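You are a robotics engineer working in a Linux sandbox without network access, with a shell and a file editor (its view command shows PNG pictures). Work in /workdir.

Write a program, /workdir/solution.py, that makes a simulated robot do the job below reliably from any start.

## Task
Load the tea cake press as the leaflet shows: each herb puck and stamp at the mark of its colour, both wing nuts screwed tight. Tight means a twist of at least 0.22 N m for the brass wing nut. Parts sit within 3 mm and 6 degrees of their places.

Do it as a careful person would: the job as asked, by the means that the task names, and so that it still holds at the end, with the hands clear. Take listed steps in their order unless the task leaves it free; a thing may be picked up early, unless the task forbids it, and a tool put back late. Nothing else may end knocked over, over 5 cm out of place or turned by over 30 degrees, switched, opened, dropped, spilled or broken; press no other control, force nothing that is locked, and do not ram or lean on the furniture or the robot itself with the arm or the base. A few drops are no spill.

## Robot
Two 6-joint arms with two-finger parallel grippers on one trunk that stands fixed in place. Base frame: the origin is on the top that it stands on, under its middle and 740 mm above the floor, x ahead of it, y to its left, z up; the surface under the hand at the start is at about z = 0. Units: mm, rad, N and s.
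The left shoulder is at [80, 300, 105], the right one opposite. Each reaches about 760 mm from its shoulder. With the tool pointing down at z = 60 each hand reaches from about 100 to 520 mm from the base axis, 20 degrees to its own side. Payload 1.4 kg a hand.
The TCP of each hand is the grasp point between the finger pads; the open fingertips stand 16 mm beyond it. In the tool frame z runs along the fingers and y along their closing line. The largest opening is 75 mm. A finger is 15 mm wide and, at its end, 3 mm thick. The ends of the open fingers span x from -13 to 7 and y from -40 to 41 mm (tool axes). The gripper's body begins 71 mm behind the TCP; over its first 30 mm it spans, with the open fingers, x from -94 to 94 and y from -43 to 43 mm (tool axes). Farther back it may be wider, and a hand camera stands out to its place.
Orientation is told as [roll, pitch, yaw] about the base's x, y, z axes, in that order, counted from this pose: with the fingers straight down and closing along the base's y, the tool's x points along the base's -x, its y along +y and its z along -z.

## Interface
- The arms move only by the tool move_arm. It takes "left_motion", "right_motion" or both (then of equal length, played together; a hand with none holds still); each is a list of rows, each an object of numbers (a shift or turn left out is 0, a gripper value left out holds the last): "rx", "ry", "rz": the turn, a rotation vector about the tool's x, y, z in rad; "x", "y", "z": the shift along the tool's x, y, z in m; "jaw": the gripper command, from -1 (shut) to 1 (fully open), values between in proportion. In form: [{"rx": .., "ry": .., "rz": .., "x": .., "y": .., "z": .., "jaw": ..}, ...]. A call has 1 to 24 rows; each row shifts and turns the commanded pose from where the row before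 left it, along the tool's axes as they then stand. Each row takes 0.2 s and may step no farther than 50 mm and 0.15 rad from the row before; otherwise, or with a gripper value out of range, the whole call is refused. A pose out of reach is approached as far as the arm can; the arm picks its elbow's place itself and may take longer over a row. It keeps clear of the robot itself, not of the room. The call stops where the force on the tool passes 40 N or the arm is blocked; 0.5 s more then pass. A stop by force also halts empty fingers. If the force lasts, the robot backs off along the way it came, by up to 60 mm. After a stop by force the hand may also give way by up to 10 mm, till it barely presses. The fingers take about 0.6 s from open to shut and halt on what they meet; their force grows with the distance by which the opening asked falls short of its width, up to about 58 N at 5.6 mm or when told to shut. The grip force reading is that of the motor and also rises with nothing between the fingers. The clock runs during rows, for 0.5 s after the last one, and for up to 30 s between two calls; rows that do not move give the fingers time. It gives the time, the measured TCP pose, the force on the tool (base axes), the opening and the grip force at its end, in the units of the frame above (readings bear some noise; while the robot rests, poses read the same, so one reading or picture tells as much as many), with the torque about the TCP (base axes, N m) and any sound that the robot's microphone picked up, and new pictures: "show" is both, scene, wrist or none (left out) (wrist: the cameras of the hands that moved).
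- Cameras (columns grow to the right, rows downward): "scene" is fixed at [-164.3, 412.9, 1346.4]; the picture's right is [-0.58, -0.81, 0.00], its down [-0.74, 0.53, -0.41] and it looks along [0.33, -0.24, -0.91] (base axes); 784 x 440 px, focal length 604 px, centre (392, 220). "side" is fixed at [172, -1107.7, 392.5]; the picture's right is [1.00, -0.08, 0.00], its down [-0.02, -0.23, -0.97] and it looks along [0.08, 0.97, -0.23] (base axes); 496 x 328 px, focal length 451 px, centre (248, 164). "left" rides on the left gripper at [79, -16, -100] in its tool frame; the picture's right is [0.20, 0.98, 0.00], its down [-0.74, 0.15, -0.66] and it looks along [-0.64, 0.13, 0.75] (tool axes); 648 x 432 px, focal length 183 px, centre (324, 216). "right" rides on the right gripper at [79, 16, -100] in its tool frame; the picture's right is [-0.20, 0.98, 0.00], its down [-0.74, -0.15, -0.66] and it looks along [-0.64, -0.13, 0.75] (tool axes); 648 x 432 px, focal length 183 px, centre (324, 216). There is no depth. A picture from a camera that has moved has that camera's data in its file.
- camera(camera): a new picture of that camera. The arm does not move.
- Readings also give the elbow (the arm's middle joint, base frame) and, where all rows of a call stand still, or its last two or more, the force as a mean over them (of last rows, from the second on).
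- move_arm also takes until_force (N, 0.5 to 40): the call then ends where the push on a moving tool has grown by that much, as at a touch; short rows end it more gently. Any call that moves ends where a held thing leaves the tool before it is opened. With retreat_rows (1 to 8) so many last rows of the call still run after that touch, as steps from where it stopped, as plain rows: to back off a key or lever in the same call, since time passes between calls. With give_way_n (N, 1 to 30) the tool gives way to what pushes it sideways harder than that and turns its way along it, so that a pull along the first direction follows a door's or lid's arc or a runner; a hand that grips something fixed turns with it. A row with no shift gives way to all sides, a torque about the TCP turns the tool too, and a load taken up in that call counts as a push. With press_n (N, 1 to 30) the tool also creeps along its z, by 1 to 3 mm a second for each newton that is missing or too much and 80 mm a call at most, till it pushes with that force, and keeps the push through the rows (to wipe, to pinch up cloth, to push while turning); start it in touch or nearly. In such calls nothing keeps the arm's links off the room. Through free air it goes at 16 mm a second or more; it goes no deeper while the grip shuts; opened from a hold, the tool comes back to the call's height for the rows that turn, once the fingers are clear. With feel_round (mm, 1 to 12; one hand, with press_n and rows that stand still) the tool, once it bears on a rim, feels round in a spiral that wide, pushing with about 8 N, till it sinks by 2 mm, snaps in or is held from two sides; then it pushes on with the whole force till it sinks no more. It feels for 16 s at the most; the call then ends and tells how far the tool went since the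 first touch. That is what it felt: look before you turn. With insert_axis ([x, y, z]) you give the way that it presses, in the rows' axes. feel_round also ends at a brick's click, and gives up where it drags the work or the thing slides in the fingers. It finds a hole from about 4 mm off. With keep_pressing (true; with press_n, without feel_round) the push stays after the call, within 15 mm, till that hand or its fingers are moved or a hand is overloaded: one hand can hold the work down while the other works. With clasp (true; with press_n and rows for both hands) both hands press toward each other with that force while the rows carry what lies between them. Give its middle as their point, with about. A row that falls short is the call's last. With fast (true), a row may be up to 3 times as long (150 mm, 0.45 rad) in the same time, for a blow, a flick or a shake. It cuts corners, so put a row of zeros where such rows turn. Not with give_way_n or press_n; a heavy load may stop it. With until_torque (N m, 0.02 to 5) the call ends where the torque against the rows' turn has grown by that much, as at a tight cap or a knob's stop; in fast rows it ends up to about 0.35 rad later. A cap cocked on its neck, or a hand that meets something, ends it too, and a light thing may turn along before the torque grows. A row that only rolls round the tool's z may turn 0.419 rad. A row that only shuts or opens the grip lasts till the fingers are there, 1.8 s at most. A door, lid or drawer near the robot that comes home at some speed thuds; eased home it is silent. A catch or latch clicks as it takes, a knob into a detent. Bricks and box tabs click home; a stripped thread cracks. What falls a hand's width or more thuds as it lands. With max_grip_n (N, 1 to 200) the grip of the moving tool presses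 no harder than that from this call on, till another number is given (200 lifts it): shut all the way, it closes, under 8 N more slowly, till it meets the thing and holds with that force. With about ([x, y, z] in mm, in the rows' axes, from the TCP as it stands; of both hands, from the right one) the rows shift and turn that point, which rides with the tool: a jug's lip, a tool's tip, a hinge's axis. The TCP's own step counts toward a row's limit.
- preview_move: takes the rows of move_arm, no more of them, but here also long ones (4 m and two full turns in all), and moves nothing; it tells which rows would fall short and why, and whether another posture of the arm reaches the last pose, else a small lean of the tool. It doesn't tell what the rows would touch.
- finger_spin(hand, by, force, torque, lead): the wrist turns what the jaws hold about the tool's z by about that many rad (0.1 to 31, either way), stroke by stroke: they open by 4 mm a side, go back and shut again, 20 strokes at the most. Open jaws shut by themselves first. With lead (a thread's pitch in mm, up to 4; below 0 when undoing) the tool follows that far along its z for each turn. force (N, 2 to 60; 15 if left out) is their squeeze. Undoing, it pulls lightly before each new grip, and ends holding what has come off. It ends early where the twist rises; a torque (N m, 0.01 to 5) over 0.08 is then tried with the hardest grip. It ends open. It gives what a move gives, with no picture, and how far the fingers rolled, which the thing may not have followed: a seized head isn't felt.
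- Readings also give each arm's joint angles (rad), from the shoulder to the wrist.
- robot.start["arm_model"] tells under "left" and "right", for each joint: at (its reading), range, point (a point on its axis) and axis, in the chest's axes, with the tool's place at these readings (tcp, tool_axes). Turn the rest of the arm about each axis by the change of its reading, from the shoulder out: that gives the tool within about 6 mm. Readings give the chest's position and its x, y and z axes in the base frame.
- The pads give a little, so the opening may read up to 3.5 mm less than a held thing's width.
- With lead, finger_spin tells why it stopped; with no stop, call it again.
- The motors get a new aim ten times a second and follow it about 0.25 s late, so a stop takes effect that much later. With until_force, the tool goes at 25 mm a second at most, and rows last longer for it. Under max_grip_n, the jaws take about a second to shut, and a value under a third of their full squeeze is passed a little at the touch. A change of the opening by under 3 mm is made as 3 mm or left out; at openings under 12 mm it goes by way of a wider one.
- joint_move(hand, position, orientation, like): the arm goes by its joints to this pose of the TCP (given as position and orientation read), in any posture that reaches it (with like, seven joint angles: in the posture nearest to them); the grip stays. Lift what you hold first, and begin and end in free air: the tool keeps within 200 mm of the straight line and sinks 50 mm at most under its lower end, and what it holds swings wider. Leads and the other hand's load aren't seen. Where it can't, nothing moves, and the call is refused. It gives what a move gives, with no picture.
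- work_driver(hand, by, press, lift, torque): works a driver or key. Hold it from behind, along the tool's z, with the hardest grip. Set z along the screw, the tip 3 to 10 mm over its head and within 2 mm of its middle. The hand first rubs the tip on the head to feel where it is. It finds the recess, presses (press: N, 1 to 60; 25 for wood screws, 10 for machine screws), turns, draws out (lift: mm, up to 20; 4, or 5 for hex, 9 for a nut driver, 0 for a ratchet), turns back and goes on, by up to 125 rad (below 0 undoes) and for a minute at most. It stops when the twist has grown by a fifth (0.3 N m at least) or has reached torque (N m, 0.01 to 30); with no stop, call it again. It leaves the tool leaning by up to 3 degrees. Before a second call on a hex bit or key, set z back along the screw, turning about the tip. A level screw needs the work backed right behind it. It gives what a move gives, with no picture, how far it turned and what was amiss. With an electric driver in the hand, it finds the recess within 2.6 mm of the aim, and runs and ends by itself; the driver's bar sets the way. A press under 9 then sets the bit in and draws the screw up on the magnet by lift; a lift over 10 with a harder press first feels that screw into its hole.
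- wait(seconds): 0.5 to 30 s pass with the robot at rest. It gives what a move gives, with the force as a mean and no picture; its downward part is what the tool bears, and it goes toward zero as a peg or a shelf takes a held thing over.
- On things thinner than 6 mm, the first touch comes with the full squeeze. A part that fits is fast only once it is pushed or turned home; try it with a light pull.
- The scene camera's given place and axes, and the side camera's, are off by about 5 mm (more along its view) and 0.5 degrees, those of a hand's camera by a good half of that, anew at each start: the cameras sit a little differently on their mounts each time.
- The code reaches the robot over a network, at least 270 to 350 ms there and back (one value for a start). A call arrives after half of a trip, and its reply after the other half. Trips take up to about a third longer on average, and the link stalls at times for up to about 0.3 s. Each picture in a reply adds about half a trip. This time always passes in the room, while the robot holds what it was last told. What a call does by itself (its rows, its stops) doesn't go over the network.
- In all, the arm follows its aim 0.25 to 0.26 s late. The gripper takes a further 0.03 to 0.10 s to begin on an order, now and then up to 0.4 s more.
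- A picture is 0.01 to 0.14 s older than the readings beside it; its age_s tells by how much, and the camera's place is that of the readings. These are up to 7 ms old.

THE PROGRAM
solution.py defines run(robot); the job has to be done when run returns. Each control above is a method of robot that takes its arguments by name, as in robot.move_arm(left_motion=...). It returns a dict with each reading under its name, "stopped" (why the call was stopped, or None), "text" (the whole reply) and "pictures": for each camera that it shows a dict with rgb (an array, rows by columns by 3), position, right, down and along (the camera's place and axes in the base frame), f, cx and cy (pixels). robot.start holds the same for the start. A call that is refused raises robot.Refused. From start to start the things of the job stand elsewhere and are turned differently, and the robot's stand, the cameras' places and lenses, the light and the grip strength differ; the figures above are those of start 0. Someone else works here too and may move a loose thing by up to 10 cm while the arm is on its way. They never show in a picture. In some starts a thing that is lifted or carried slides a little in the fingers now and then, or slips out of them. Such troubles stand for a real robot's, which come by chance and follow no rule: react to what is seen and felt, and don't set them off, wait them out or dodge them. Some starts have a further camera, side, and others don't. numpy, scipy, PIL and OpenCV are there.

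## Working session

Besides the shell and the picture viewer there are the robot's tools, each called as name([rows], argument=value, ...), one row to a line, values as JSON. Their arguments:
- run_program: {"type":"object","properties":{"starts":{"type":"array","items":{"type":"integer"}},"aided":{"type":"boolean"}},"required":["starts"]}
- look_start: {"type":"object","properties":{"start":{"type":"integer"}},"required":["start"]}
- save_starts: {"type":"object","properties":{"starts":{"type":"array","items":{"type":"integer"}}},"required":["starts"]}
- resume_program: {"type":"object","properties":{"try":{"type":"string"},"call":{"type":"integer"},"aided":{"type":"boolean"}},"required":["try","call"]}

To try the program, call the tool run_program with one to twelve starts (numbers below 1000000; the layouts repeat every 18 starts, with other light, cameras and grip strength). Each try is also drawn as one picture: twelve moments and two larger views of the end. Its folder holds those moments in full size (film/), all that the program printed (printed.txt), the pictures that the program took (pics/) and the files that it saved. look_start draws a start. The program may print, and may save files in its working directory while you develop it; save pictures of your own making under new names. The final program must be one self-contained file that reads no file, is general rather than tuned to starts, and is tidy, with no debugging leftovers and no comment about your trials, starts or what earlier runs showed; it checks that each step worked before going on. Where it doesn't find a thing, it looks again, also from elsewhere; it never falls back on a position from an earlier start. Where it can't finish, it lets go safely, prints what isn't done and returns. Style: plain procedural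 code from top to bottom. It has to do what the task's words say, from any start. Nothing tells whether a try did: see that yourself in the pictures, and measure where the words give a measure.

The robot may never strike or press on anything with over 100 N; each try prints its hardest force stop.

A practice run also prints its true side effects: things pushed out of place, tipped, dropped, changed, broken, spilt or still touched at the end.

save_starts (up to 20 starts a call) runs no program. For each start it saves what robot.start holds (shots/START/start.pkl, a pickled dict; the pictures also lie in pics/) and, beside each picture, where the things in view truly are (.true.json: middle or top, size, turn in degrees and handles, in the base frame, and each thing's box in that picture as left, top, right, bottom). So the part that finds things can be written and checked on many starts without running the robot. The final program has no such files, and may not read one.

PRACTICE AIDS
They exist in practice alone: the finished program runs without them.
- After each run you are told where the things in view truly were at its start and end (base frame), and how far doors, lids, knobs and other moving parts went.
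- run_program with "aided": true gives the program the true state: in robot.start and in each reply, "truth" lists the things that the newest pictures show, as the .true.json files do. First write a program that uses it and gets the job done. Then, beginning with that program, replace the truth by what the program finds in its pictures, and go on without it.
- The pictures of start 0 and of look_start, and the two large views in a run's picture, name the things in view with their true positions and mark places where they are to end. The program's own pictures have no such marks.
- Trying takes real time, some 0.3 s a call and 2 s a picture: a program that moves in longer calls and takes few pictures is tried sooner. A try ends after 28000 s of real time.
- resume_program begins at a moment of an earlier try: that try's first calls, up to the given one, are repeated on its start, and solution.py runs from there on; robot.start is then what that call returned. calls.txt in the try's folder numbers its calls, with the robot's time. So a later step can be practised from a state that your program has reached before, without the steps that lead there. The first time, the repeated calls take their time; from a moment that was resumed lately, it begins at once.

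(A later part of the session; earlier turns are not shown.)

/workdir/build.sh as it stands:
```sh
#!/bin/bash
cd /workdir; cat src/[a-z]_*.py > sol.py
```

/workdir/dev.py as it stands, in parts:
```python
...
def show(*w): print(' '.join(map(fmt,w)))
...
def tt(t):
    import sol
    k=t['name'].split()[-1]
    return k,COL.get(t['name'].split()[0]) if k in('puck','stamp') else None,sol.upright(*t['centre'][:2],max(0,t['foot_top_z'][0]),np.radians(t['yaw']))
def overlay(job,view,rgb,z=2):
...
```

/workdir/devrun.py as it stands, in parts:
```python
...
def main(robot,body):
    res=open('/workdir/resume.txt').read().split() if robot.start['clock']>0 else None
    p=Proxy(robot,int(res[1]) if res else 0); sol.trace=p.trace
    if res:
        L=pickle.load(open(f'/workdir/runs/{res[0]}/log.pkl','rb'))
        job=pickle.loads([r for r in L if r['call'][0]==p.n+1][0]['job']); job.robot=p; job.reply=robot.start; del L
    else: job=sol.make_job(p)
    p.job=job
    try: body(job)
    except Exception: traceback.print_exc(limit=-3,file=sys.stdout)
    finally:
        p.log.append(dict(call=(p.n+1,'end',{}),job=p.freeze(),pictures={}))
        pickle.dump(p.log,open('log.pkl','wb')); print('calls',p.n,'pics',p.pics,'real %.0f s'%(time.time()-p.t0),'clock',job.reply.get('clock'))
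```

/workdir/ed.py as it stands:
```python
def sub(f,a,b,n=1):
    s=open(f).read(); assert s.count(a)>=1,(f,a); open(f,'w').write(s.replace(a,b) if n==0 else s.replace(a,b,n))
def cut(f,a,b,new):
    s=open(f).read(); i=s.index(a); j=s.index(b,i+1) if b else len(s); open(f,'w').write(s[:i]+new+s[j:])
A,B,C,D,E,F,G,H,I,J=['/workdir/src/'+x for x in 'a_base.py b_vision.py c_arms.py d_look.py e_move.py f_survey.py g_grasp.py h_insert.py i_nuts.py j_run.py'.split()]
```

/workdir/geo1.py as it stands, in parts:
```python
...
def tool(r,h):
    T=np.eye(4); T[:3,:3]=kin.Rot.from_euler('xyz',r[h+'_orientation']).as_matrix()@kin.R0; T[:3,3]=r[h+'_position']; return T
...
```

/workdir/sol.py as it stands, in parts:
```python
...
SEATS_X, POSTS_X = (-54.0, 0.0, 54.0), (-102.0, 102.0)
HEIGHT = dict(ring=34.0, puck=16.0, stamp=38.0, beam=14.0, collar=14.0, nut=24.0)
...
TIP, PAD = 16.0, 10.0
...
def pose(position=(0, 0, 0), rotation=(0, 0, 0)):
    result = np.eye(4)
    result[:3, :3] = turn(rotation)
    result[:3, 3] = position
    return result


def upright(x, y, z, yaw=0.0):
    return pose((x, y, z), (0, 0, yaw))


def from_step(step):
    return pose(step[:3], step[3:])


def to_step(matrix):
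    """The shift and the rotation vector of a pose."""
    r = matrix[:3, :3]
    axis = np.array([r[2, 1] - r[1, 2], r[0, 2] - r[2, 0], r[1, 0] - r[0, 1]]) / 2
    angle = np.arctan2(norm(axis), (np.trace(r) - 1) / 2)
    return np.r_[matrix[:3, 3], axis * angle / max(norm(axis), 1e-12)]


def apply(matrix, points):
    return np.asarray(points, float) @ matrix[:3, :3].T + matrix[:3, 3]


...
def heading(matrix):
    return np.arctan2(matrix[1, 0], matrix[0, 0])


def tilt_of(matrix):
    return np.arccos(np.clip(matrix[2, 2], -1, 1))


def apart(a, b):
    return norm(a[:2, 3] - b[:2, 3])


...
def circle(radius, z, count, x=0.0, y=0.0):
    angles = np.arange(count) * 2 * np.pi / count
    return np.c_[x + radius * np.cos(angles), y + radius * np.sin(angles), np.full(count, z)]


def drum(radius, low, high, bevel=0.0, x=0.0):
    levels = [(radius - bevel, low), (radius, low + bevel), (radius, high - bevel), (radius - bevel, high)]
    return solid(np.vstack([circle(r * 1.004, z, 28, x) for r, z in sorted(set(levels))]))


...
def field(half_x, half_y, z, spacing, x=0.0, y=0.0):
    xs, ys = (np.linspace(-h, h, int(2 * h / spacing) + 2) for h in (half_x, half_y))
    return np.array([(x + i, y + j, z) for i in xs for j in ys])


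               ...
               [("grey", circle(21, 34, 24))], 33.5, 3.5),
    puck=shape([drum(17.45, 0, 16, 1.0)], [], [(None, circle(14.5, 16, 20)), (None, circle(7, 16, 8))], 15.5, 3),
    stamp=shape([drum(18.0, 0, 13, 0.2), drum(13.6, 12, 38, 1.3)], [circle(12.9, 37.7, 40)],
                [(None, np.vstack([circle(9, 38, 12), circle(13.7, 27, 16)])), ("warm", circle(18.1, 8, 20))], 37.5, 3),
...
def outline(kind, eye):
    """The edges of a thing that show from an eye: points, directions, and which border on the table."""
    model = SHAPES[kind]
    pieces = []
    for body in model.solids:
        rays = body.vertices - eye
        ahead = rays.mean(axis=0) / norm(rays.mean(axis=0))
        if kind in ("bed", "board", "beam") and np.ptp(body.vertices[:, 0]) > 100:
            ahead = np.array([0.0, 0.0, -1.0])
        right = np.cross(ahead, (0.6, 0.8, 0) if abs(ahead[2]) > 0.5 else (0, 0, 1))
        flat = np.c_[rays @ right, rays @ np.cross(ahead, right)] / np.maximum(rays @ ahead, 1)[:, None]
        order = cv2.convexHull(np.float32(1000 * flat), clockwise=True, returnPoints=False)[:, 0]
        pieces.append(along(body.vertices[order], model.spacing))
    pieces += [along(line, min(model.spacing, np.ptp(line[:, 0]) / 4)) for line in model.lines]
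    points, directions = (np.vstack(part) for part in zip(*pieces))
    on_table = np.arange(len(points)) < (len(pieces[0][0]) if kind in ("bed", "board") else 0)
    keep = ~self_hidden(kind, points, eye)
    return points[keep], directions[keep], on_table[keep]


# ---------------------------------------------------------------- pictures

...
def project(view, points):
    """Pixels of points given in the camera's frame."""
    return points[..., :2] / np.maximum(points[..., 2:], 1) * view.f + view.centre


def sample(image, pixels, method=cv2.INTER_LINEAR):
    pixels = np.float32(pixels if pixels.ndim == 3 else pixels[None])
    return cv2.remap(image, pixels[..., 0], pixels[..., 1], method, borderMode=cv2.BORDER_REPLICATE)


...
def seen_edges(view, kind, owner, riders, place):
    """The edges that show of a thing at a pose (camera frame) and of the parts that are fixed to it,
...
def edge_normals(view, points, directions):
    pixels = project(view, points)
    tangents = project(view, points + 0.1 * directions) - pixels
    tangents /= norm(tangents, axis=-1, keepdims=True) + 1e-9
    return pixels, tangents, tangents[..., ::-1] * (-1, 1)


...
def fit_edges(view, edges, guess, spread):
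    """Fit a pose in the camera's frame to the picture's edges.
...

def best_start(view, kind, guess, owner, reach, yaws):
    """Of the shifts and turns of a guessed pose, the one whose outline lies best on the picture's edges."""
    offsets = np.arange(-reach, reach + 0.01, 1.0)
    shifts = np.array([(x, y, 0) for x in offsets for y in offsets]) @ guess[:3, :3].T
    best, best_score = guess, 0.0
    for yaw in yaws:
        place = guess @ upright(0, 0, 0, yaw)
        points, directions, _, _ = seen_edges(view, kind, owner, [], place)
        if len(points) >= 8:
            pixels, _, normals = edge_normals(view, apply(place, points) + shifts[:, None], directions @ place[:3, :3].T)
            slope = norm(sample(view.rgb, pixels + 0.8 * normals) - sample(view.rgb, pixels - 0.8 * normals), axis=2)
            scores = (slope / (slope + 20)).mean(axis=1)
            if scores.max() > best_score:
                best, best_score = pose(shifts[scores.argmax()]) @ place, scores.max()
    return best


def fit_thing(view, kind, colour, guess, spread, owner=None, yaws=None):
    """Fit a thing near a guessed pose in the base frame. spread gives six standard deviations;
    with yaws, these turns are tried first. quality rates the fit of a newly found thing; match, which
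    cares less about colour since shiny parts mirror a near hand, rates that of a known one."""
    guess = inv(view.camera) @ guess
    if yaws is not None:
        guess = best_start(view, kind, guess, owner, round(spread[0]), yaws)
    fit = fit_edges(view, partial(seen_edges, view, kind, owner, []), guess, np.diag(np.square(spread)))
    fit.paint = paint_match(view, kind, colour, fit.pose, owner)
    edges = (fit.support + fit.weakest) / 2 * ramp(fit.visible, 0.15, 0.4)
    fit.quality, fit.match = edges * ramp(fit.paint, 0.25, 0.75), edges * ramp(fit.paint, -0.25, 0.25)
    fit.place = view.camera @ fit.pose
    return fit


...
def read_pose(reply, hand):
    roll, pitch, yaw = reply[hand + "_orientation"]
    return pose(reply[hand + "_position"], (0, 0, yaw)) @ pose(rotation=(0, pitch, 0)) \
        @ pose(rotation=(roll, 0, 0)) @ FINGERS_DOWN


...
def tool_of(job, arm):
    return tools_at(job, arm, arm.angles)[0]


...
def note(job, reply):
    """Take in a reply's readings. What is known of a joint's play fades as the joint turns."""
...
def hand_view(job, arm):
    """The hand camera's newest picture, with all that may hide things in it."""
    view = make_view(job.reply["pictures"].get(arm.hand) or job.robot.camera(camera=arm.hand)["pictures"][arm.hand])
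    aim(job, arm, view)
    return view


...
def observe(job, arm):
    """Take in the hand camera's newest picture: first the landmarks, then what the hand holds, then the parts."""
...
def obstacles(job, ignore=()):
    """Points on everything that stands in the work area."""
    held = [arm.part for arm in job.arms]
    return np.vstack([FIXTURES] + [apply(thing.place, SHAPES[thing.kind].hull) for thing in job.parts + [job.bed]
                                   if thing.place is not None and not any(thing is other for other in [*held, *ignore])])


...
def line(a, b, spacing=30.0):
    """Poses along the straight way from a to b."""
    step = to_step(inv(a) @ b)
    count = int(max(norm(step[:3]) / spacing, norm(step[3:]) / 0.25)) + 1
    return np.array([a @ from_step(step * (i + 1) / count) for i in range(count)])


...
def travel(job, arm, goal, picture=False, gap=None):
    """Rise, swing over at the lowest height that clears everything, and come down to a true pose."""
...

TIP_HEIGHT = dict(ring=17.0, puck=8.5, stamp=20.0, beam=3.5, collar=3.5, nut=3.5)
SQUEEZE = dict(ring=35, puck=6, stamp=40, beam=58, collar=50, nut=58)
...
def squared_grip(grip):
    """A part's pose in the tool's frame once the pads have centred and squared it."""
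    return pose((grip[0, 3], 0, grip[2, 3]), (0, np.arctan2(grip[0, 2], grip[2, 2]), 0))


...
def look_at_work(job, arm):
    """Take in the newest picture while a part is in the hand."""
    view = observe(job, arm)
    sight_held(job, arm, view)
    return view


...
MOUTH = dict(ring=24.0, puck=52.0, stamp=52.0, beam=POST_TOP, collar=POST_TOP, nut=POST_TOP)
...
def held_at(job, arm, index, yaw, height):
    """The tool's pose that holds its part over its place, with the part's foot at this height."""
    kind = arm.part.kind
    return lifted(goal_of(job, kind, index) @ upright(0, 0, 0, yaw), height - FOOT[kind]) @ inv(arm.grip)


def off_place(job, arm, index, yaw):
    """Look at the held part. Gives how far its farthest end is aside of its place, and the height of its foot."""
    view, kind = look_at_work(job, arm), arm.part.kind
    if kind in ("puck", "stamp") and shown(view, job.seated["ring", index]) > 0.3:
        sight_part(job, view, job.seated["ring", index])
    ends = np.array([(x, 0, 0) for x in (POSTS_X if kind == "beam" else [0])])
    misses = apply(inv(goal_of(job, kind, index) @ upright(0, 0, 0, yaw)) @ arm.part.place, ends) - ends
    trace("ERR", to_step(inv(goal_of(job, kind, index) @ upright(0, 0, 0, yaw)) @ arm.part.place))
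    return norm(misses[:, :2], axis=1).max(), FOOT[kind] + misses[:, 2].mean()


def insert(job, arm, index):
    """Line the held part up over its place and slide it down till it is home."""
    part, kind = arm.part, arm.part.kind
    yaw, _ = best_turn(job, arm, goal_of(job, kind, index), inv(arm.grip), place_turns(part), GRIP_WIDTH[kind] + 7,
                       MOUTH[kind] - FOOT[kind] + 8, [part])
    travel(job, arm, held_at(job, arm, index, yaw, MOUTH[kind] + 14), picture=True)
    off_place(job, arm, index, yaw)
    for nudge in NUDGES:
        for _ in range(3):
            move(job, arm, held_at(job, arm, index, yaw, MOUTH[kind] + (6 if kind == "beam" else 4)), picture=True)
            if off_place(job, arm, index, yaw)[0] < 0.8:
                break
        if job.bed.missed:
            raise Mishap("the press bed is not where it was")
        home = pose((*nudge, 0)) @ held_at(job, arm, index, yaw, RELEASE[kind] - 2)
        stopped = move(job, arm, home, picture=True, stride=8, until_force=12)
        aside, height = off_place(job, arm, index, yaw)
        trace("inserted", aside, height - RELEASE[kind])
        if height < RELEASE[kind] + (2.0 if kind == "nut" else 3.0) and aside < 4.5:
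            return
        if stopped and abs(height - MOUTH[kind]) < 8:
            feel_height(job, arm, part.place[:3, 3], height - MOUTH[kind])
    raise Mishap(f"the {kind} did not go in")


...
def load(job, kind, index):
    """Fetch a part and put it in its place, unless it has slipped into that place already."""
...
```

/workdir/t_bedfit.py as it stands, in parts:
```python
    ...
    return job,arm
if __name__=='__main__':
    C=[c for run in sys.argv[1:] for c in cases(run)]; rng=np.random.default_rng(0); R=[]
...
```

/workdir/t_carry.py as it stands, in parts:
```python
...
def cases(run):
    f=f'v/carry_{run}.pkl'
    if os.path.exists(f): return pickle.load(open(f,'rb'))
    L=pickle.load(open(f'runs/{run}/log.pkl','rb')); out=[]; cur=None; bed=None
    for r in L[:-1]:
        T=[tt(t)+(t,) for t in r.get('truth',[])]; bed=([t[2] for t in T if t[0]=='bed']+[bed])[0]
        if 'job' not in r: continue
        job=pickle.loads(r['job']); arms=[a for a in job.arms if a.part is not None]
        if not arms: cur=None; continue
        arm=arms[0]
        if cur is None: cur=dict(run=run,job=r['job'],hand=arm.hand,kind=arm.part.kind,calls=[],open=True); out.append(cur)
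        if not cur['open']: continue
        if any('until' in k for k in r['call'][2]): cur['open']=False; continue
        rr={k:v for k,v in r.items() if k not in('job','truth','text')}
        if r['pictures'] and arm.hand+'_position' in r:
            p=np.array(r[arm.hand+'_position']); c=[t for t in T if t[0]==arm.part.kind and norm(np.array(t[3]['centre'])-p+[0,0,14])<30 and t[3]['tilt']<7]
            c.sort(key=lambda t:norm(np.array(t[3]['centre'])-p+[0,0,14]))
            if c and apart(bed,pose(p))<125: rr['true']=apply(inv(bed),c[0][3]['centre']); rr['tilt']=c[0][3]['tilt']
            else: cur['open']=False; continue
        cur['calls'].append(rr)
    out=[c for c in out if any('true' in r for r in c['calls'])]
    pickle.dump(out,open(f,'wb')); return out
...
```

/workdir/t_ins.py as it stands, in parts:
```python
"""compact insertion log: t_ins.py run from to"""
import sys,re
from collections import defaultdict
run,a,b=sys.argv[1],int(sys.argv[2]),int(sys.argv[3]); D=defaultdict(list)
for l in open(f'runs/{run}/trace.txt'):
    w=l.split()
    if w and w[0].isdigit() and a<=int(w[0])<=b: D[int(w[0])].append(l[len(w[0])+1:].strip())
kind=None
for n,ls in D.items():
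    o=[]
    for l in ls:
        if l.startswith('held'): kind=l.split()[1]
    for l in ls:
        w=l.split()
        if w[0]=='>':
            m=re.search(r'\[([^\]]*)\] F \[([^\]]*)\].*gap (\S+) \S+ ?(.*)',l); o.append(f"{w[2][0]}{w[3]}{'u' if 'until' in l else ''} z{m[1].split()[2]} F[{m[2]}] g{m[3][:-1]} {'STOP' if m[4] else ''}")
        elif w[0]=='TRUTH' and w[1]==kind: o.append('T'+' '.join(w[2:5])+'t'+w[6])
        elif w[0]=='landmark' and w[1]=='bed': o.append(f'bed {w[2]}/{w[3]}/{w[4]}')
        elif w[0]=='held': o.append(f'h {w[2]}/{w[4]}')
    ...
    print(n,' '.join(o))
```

View /workdir/v/a.png

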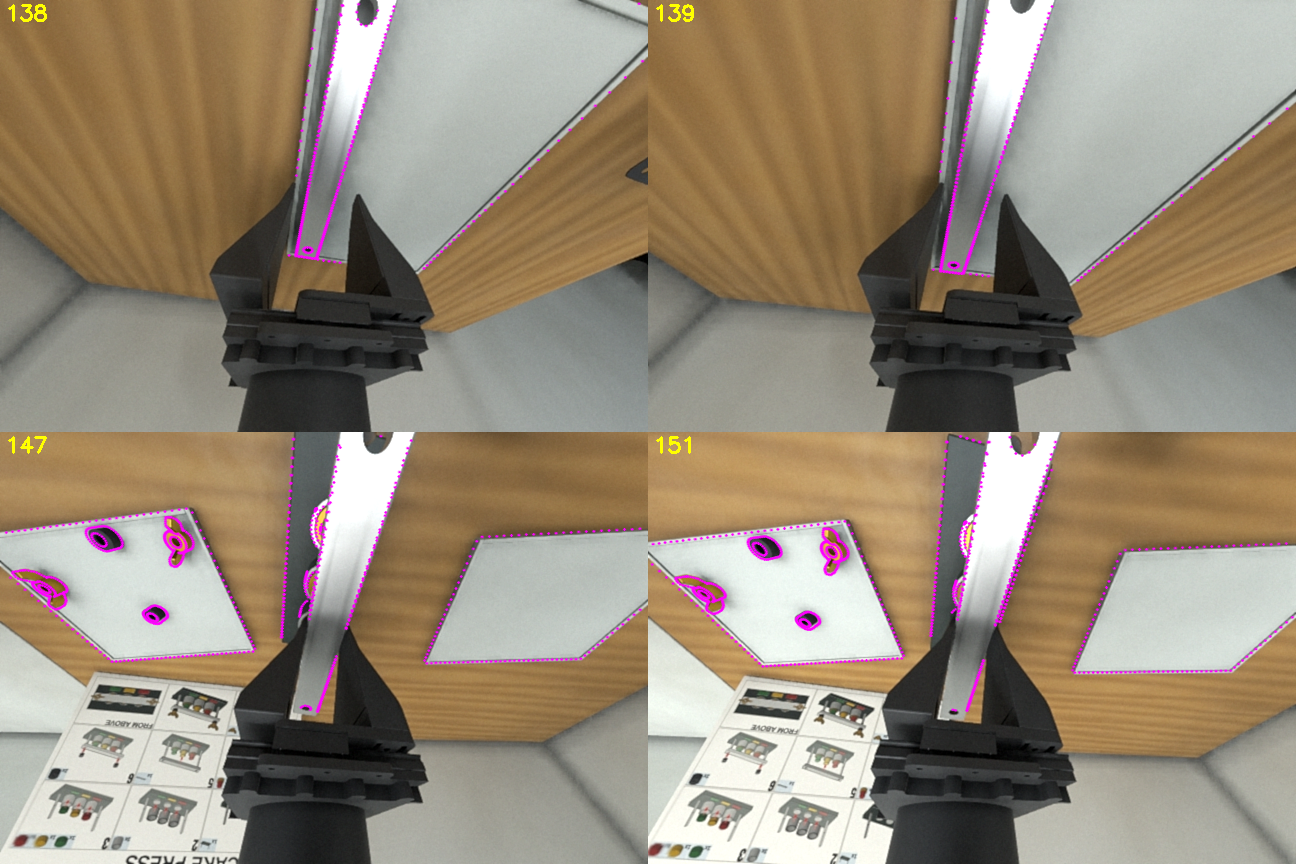

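```bash
cd /workdir; cat > t_hole.py <<'E'
import sys,pickle,cv2,sol
from sol import *
from dev import *
tiles=[]; logs={}
for a in sys.argv[1:]:
    run,n=a.split(':'); n=int(n)
    if run not in logs: logs[run]={r['call'][0]:r for r in pickle.load(open(f'runs/{run}/log.pkl','rb'))}
    by=logs[run]; r=dict(by[n]); r['pictures']={k:dict(q,rgb=cv2.imdecode(q['rgb'],1)) for k,q in r['pictures'].items()}
    job=pickle.loads(by[n+1]['job']); job.reply=r
    arm=[a for a in job.arms if a.hand in r['pictures']][0]
    v=hand_view(job,arm); rgb=r['pictures'][arm.hand]['rgb']; z=5
    im=overlay(job,v,rgb,z); beam=[p for p in job.parts if p.kind=='beam'][0]
    P=apply(inv(v.camera)@beam.place,[[x,0,14] for x in POSTS_X]); P=P[np.argsort(norm(P,axis=1))]
    col=[]
    for c in project(v,P)*z:
        x,y=int(c[0]),max(int(c[1]),110); col.append(im[y-110:y+110,x-130:x+130].copy())
    t=np.vstack(col); cv2.putText(t,a[-6:],(5,210),0,.6,(0,0,255),2); tiles.append(t)
while len(tiles)%5: tiles.append(tiles[0]*0)
cv2.imwrite('v/a.png',np.vstack([np.hstack(tiles[i:i+5]) for i in range(0,len(tiles),5)]))
E
python t_hole.py 017_start27:138 017_start27:139 017_start27:147 017_start27:151 017_start27:152 017_start24:118 017_start24:119 017_start24:123 017_start24:125 017_start24:126
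```

```text
(no output)
```

View /workdir/v/a.png

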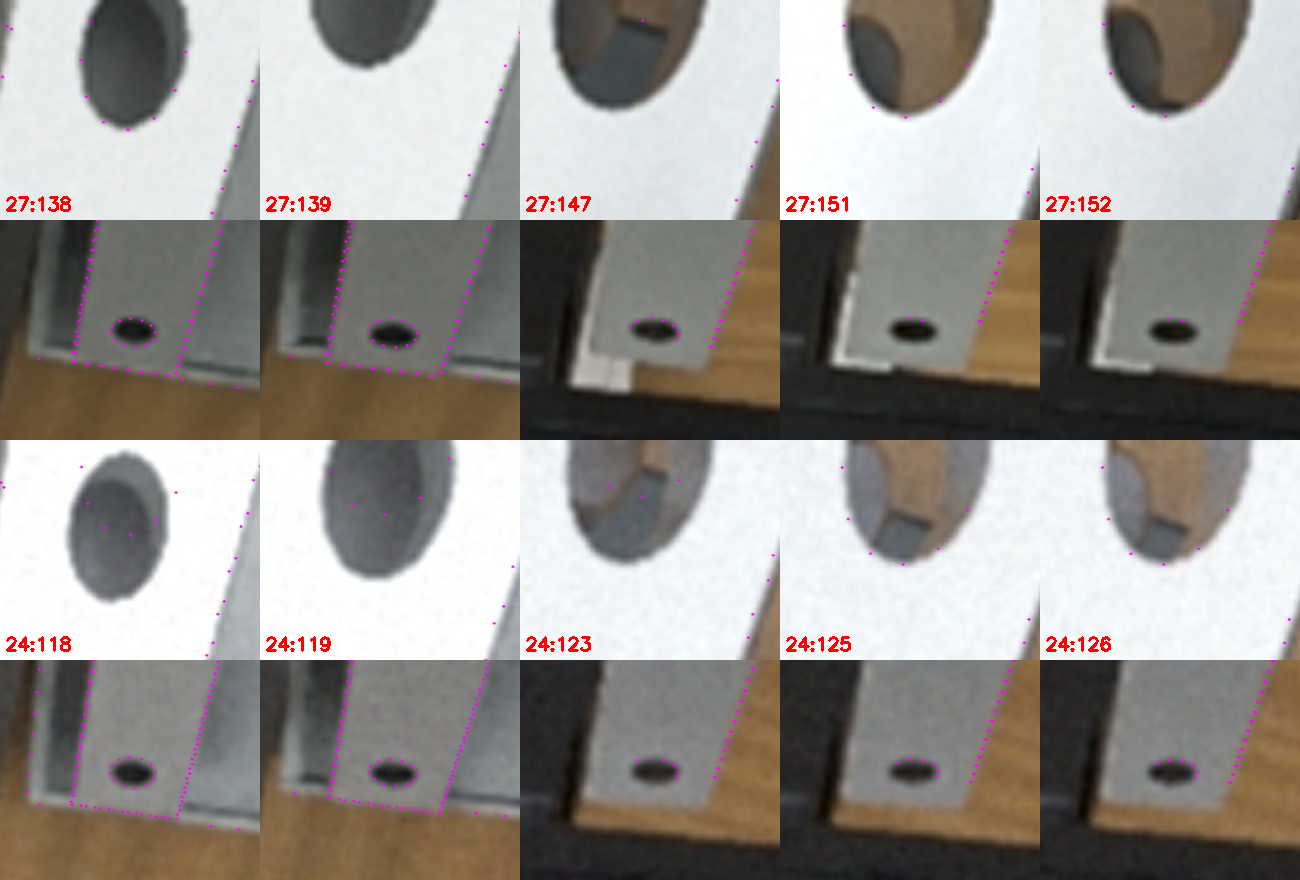

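```bash
cd /workdir; cat > t_carry.py <<'E'
"""replay of pick and hover pictures of each carry: error of the held part in the bed's frame against truth"""
import sys,pickle,glob,os,cv2,sol,time
from sol import *
from dev import *
def cases(run):
    f=f'v/carry2_{run}.pkl'
    if os.path.exists(f): return pickle.load(open(f,'rb'))
    L=pickle.load(open(f'runs/{run}/log.pkl','rb')); out=[]; cur=None; bed=None
    slim=lambda r:{k:v for k,v in r.items() if k not in('job','truth','text')}
    for i,r in enumerate(L[:-1]):
        T=[tt(t)+(t,) for t in r.get('truth',[])]; bed=([t[2] for t in T if t[0]=='bed']+[bed])[0]
        if 'job' not in r: continue
        job=pickle.loads(r['job']); arms=[a for a in job.arms if a.part is not None]
        if not arms: cur=None; continue
        arm=arms[0]
        if cur is None:
            pics=[j for j in range(max(i-12,0),i) if arm.hand in L[j]['pictures']][-2:]
            if len(pics)<2 or 'job' not in L[pics[0]]: continue
            cur=dict(run=run,job=L[pics[0]]['job'],hand=arm.hand,kind=arm.part.kind,index=[k for k,p in enumerate(job.parts) if p is arm.part][0],pre=[slim(x) for x in L[pics[0]:i]],calls=[],open=True); out.append(cur)
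        if not cur['open']: continue
        if any('until' in k for k in r['call'][2]): cur['open']=False; continue
        rr=slim(r)
        if r['pictures'] and arm.hand+'_position' in r:
            p=np.array(r[arm.hand+'_position']); c=[t for t in T if t[0]==arm.part.kind and norm(np.array(t[3]['centre'])-p+[0,0,14])<30 and t[3]['tilt']<9]
            c.sort(key=lambda t:norm(np.array(t[3]['centre'])-p+[0,0,14]))
            if c and apart(bed,pose(p))<135: rr['true']=apply(inv(bed),c[0][3]['centre']); rr['tilt']=c[0][3]['tilt']
            else: cur['open']=False; continue
        cur['calls'].append(rr)
    out=[c for c in out if any('true' in r for r in c['calls'])]
    pickle.dump(out,open(f,'wb')); return out
def dec(r): return dict(r,pictures={k:dict(q,rgb=cv2.imdecode(q['rgb'],1)) for k,q in r['pictures'].items()})
def replay(c,slide=None):
    job=pickle.loads(c['job']); arm=job.arms[c['hand']=='right']; E=[]; part=job.parts[c['index']]
    for r in c['pre']:
        note(job,dec(r))
        if r['pictures']: observe(job,arm)
    arm.part,arm.grip=part,squared_grip(inv(tool_of(job,arm))@part.place)
    if slide is not None: arm.grip=pose((0,0,PAD))@from_step(slide)@pose((0,0,-PAD))@arm.grip
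    arm.first_grip=arm.grip
    for r in c['calls']:
        note(job,dec(r))
        if 'true' in r:
            look_at_work(job,arm); q=inv(job.bed.place)@tool_of(job,arm)@arm.grip
            e=apply(q,(0,0,HEIGHT[c['kind']]/2))-r['true']; t=inv(job.bed.place)@tool_of(job,arm)
            E.append(np.r_[apply(upright(0,0,0,-heading(t)),e),np.degrees(tilt_of(q))-r['tilt'],r['call'][0]])
            if len(E)==3: break
    return np.array(E)
def report(C,slide=None,verbose=True):
    R={}
    for c in C:
        E=replay(c,slide); R.setdefault(c['kind'],[]).append(E[-1])
        if verbose and (norm(E[-1,:2])>2.2 or c['kind']=='beam'): show(c['run'],c['kind'],c['hand'],*E)
    for k in HEIGHT:
        if k in R:
            E=np.array(R[k]); xy=norm(E[:,:2],axis=1); show(k,len(E),'xy med',np.median(xy),'rms',np.sqrt(np.mean(xy**2)),'max',xy.max(),'mean',E[:,:4].mean(0),'sd',E[:,:4].std(0))
if __name__=='__main__':
    C=[c for run in sorted(glob.glob('runs/'+sys.argv[1])) for c in cases(run[5:]) if len(sys.argv)<3 or c['kind'] in sys.argv[2:]]
    report(C)
E
time python t_carry.py '017*'; python - <<'E'
from ed import *
sub(A,'drum(17.45, 0, 16, 1.0)','drum(17.25, 0, 16, 1.0)')
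sub(A,'drum(18.0, 0, 13, 0.2), drum(13.6, 12, 38, 1.3)], [circle(12.9, 37.7, 40)]','drum(17.87, 0, 13, 0.2), drum(13.5, 12, 38, 1.3)], [circle(12.8, 37.7, 40)]')
sub(A,'np.ptp(line[:, 0]) / 4))','np.ptp(line[:, 0]) / (12 if kind == "beam" else 4)))')
cut(B,'def best_start(','    fit.paint = paint_match','''def best_start(view, kind, guess, owner, shifts, yaws):
    """Of these shifts and turns of a guessed pose, the one whose outline lies best on the picture's edges."""
    shifts, best, best_score = shifts @ guess[:3, :3].T, guess, 0.0
    for yaw in yaws:
        place = guess @ upright(0, 0, 0, yaw)
        points, directions, _, _ = seen_edges(view, kind, owner, [], place)
        if len(points) >= 8:
            pixels, _, normals = edge_normals(view, apply(place, points) + shifts[:, None], directions @ place[:3, :3].T)
            slope = norm(sample(view.rgb, pixels + 0.8 * normals) - sample(view.rgb, pixels - 0.8 * normals), axis=2)
            scores = (slope / (slope + 20)).mean(axis=1)
            if scores.max() > best_score:
                best, best_score = pose(shifts[scores.argmax()]) @ place, scores.max()
    return best


def fit_thing(view, kind, colour, guess, spread, owner=None, yaws=None):
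    """Fit a thing near a guessed pose in the base frame. spread gives six standard deviations;
    with yaws, these turns are tried first. quality rates the fit of a newly found thing; match, which
    cares less about colour since shiny parts mirror a near hand, rates that of a known one."""
    guess, edges = inv(view.camera) @ guess, partial(seen_edges, view, kind, owner, [])
    if yaws is not None:
        guess = best_start(view, kind, guess, owner, field(round(spread[0]), round(spread[0]), 0, 1.01), yaws)
    fit = fit_edges(view, edges, guess, np.diag(np.square(spread)))
    if kind == "beam":
        slid = best_start(view, kind, fit.pose, owner, np.outer(np.arange(-7, 7.1, 0.25), (1, 0, 0)), [0])
        fit = fit_edges(view, edges, slid, np.diag(np.square((0.4, 0.4, 0.5, 0.005, 0.005, 0.005))))
        fit.step = to_step(inv(guess) @ fit.pose)
''')
E
./build.sh; python t_carry.py '017*'
```

```text
017_start20 puck left [-2.0 -1.1 -1.8 -1.7 43.0] [-2.4 -1.3 -2.1 -0.6 44.0] [-1.9 -1.4 -2.2 -0.7 45.0]
017_start20 beam left [2.1 -0.8 -1.5 0.3 161.0] [0.7 -0.8 0.5 -0.2 162.0] [1.0 -1.0 0.0 0.1 163.0]
017_start24 stamp right [-1.8 1.6 -1.8 1.4 96.0] [-1.7 0.8 -1.8 -1.8 97.0] [-1.9 1.4 -2.0 -1.8 98.0]
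017_start24 beam left [2.7 0.3 -2.7 0.5 123.0] [2.1 1.6 -0.4 -0.4 124.0] [3.1 1.5 -2.2 1.5 125.0]
017_start24 collar right [0.6 3.6 -1.1 -0.5 136.0]
017_start24 collar left [-1.9 -1.2 -1.2 0.9 216.0] [-1.6 -0.4 -1.3 0.3 217.0] [-2.2 -0.5 -1.6 -0.7 218.0]
017_start27 beam left [3.1 0.2 -4.0 -1.7 146.0] [3.8 0.5 -3.4 -2.9 147.0] [3.7 0.8 -3.1 -2.8 148.0]
ring 12 xy med 0.67 rms 0.74 max 1.40 mean [-0.1 0.1 0.2 0.1] sd [0.6 0.4 0.4 0.3]
puck 13 xy med 1.11 rms 1.24 max 2.37 mean [-1.0 -0.2 -2.1 -0.7] sd [0.5 0.5 0.6 1.3]
stamp 9 xy med 1.35 rms 1.47 max 2.37 mean [-1.1 0.2 -1.3 -0.5] sd [0.7 0.7 0.4 2.8]
beam 3 xy med 3.47 rms 3.07 max 3.76 mean [2.6 0.5 -1.7 -0.4] sd [1.1 1.0 1.3 1.8]
collar 10 xy med 0.92 rms 1.65 max 3.61 mean [-0.6 0.3 0.6 -0.6] sd [0.9 1.2 1.0 0.7]
nut 6 xy med 0.89 rms 1.15 max 2.18 mean [0.4 -0.1 -0.4 -0.5] sd [0.3 1.0 1.0 0.8]
017_start20 beam left [0.5 -0.8 -2.0 0.2 161.0] [-0.7 -1.3 -1.7 -0.9 162.0] [-0.4 -1.5 -2.0 -0.7 163.0]
017_start24 beam left [-0.7 -0.2 -4.4 0.4 123.0] [-0.7 0.2 -4.8 -1.6 124.0] [-0.4 0.4 -5.4 1.1 125.0]
017_start24 collar right [0.5 3.5 -1.1 -0.5 136.0]
017_start24 collar left [-1.8 -1.3 -1.2 0.9 216.0] [-1.5 -0.4 -1.3 0.3 217.0] [-2.2 -0.5 -1.6 -0.7 218.0]
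017_start27 beam left [-0.8 -0.1 -4.6 -1.4 146.0] [-0.0 0.2 -4.0 -1.8 147.0] [-0.7 0.7 -3.2 -1.2 148.0]
ring 12 xy med 0.67 rms 0.74 max 1.40 mean [-0.1 0.1 0.2 0.1] sd [0.6 0.4 0.4 0.3]
puck 13 xy med 0.55 rms 0.74 max 1.73 mean [-0.3 -0.1 -1.0 -0.7] sd [0.5 0.5 0.6 1.3]
stamp 9 xy med 0.78 rms 1.24 max 2.10 mean [-0.6 0.3 -0.9 -0.7] sd [0.7 0.7 0.5 2.6]
beam 3 xy med 0.98 rms 1.10 max 1.54 mean [-0.5 -0.1 -3.5 -0.3] sd [0.1 1.0 1.4 1.0]
collar 10 xy med 0.95 rms 1.65 max 3.55 mean [-0.6 0.3 0.6 -0.6] sd [0.9 1.2 1.0 0.7]
nut 6 xy med 0.90 rms 1.14 max 2.18 mean [0.3 -0.1 -0.4 -0.4] sd [0.4 1.0 0.9 0.8]
real	0m44.503s
user	1m2.018s
sys	0m0.941s
```

```bash
cd /workdir; python - <<'E'
from ed import *
sub(H,'''    travel(job, arm, held_at(job, arm, index, yaw, MOUTH[kind] + 14), picture=True)
    off_place(job, arm, index, yaw)
''','''    over = held_at(job, arm, index, yaw, MOUTH[kind] + 14)
    for look in ([aside_of(arm, over)] if kind == "beam" else []) + [over]:
        travel(job, arm, look, picture=True)
        off_place(job, arm, index, yaw)
''')
sub(H,'def off_place(','''def aside_of(arm, tool):
    """A pose beside this one from which the camera sees past the held beam to the bed and its posts."""
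    x, y, _ = tool[:3, :3] @ (25, -35 * np.sign(arm.camera[1, 3]), 0)
    return pose((x, y, 0)) @ tool


def off_place(''')
sub(H,'''    over = held_at(job, arm, index, yaw, MOUTH[kind] + 14)
    for look in ([aside_of(arm, over)] if kind == "beam" else []) + [over]:
        travel(job, arm, look, picture=True)
        off_place(job, arm, index, yaw)
''','''    over = held_at(job, arm, index, yaw, MOUTH[kind] + 14)
    travel(job, arm, aside_of(arm, over) if kind == "beam" else over, picture=True)
    off_place(job, arm, index, yaw)
''')
sub(H,'''    x, y, _ = tool[:3, :3] @ (25, -35 * np.sign(arm.camera[1, 3]), 0)
    return pose((x, y, 0)) @ tool''','''    x, y, _ = tool[:3, :3] @ (25, -35 * np.sign(arm.camera[1, 3]), 0)
    return pose((x, y, 2)) @ tool''')
sub(G,'beam=3.5, collar','beam=5.0, collar')
sub(E,'for thing in job.parts + [job.bed]\n','for thing in job.parts + job.landmarks\n')
sub('devrun.py',"'real %.0f s'%(time.time()-p.t0)","'real %.0f s'%(time.time()-p.t0),'cpu %.0f'%time.process_time()")
E
./build.sh; python t_ins.py 017_start24 129 165 | cut -c1-230
```

```text
129 l3 z154.9 F[-1.5 1.6 -0.9] g34.7  bed 0.58/0.73/1.59 sits beam 0.72 0.61 [-0.3 -0.1 -1.9 | 0.8 0.3 0.1] STEP placing collar 1 308.90 plans [(inf), (inf)] relay [266.0 -48.0 8.0] 0.03 2.43
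130 r8 z63.4 F[0.4 0.4 1.0] g40.0 
131 r2 z42.6 F[-0.3 0.5 0.7] g40.0 
132 r2 z26.7 F[1.5 -0.3 1.0] g40.0 
133 r1 z27.5 F[1.8 0.7 4.0] g20.4  gripped collar 20.40 [1.1 0.2 -0.2 | -0.0 0.1 0.5]
134 r2 z45.6 F[1.5 0.4 0.0] g20.4 
135 l12 z169.4 F[0.5 0.8 0.1] g34.7 
136 r17 z42.3 F[-0.6 -1.0 0.6] g20.4  bed 0.64/0.29/17.26 h 0.45/0.56
137 r3 z26.9 F[-2.0 -3.0 1.9] g20.4 
138 r1 z26.6 F[-2.2 -1.1 -0.1] g34.4 
139 r2 z54.9 F[-0.2 -0.3 -0.9] g34.4 
140 r15 z172.4 F[0.1 -0.6 0.7] g34.4 
141 l19 z69.5 F[-0.9 0.6 1.1] g39.5  bed 0.61/0.36/34.38
142 l2 z44.5 F[-0.9 -0.1 0.4] g39.5  bed 0.50/0.29/10.75
143 l1 z30.4 F[-0.8 -0.7 0.1] g39.5 
144 l1 z29.4 F[-0.1 1.5 0.2] g20.4  gripped collar 20.40 [-0.0 -0.2 1.1 | -0.2 0.2 -0.0]
145 l2 z47.8 F[-0.4 0.7 -0.7] g20.4 
146 l15 z153.2 F[2.0 -0.8 0.0] g20.4  T[-105.0 -4.0 134.0]t1 bed 0.70/0.52/15.17 h 0.31/0.57 ERR [-4.2 2.9 42.5 | 0.6 0.8 -0.0]
147 l2 z140.3 F[1.5 -0.6 0.6] g20.4  T[-101.8 -0.9 121.0]t1 bed 0.69/0.51/7.13 h 0.29/0.59 slid 0.50 0.37 [0.2 0.0 4.7 | -0.0 6.9 0.0] ERR [-2.2 0.5 35.1 | 0.3 35.7 0.2]
148 l7 z135.8 F[2.4 -0.4 0.2] g20.4  T[-101.5 -3.1 109.0]t36 bed 0.68/0.20/6.08 h 0.42/0.56 ERR [-2.6 -0.3 28.4 | -0.2 0.5 0.4]
149 l2 z135.5 F[0.4 1.6 1.4] g20.4  T[-101.5 -3.1 108.0]t36 bed 0.66/0.20/2.18 h 0.38/0.56 ERR [-2.7 -0.4 28.3 | -0.3 0.4 0.4]
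150 l5u z132.4 F[-2.1 1.1 0.8] g20.2 STOP T[-101.5 -3.1 106.0]t37 bed 0.65/0.20/0.67 h 0.44/0.56 ERR [-2.5 -0.1 25.7 | -0.2 -0.0 0.6] inserted 2.50 25.74
151 l2 z134.3 F[-1.2 3.0 -0.7] g20.2  T[-101.5 -3.1 107.0]t36 bed 0.65/0.21/1.69 h 0.28/0.58 slid -0.50 0.43 [0.1 0.0 -4.5 | -0.0 -7.5 -0.0] ERR [1.3 -0.3 23.8 | -0.3 -35.4 0.6]
152 l7 z141.7 F[-1.6 1.7 -1.7] g20.2  T[-100.8 5.1 123.0]t1 bed 0.69/0.49/11.90 h 0.24/0.57 ERR [4.8 -0.8 31.8 | 0.1 -0.7 -1.1]
153 l2 z140.6 F[-0.5 0.9 0.1] g20.2  T[-100.9 1.9 122.0]t1 bed 0.65/0.51/4.49 h 0.29/0.57 slid 0.50 0.41 [-0.0 0.0 4.6 | -0.1 7.2 0.0] ERR [0.6 -1.3 36.1 | 0.0 35.9 -0.4]
154 l7u z128.3 F[-3.9 1.5 -2.3] g20.2 STOP T[-101.5 0.1 107.0]t11 bed 0.59/0.37/8.18 h 0.47/0.56 ERR [1.1 0.1 21.1 | -0.2 18.6 0.2] inserted 1.07 21.06
155 l5 z131.2 F[4.4 -6.2 -6.4] g20.2  T[-102.2 -1.8 106.0]t20 bed 0.63/0.21/8.89 h 0.41/0.56 ERR [-0.6 0.0 21.6 | 0.9 2.2 -0.1]
156 l5u z131.0 F[-4.6 1.2 1.5] g20.2 STOP T[-102.5 -2.8 106.0]t23 bed 0.64/0.19/6.35 h 0.52/0.57 ERR [-0.3 0.0 22.6 | 0.0 -0.4 -0.1] inserted 0.31 22.60
157 l2 z135.4 F[-0.7 0.7 -0.4] g20.2  T[-102.5 -2.8 110.0]t22 bed 0.65/0.19/0.67 h 0.51/0.57 ERR [-0.7 0.2 26.6 | -0.4 0.0 0.0]
158 l5u z131.2 F[-2.7 1.9 1.0] g20.2 STOP T[-102.5 -2.8 107.0]t22 bed 0.67/0.19/2.49 h 0.39/0.56 ERR [-0.6 0.1 23.2 | -0.1 -0.1 0.3] inserted 0.62 23.22
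159 l2 z135.3 F[-1.5 0.8 -2.0] g20.2  T[-101.5 -3.1 110.0]t21 bed 0.63/0.19/0.57 h 0.44/0.56 ERR [-0.6 -0.0 26.8 | 0.3 0.8 0.0]
160 l5u z131.2 F[-0.2 1.1 2.2] g20.2 STOP T[-102.5 -2.8 107.0]t22 bed 0.68/0.20/2.15 h 0.22/0.56 slid 0.00 0.30 [0.1 -0.0 0.0 | 0.7 0.5 -0.0] slid -0.25 0.39 [-0.2 0.1 -0.2 | 0.4 13.3 0.0] ERR [0.9 0.2 22.9 | 0.3 -0.4 -0.1] insert
161 l2 z136.1 F[-0.8 0.5 -1.6] g20.2  T[-102.5 -2.8 111.0]t21 bed 0.64/0.20/0.45 h 0.39/0.54 ERR [0.5 0.2 27.6 | 0.3 0.5 -0.1]
162 l5u z131.1 F[-2.8 2.1 0.2] g20.2 STOP T[-102.5 -2.8 107.0]t22 bed 0.67/0.20/0.48 h 0.24/0.54 slid -0.50 0.40 [-2.3 0.1 -3.2 | -0.4 6.6 -0.0] ERR [2.8 0.3 20.1 | -0.4 -21.8 -0.1] inserted 2.82 20.11 MISHAP the collar did not go
163 l16 z31.0 F[0.0 1.2 2.6] g20.2  bed 0.47/0.30/9.75 h 0.33/0.60
164 l3 z20.8 F[-1.7 -1.1 8.2] g20.2 
165 l1 z21.2 F[-1.8 -1.3 0.8] g34.2 
```

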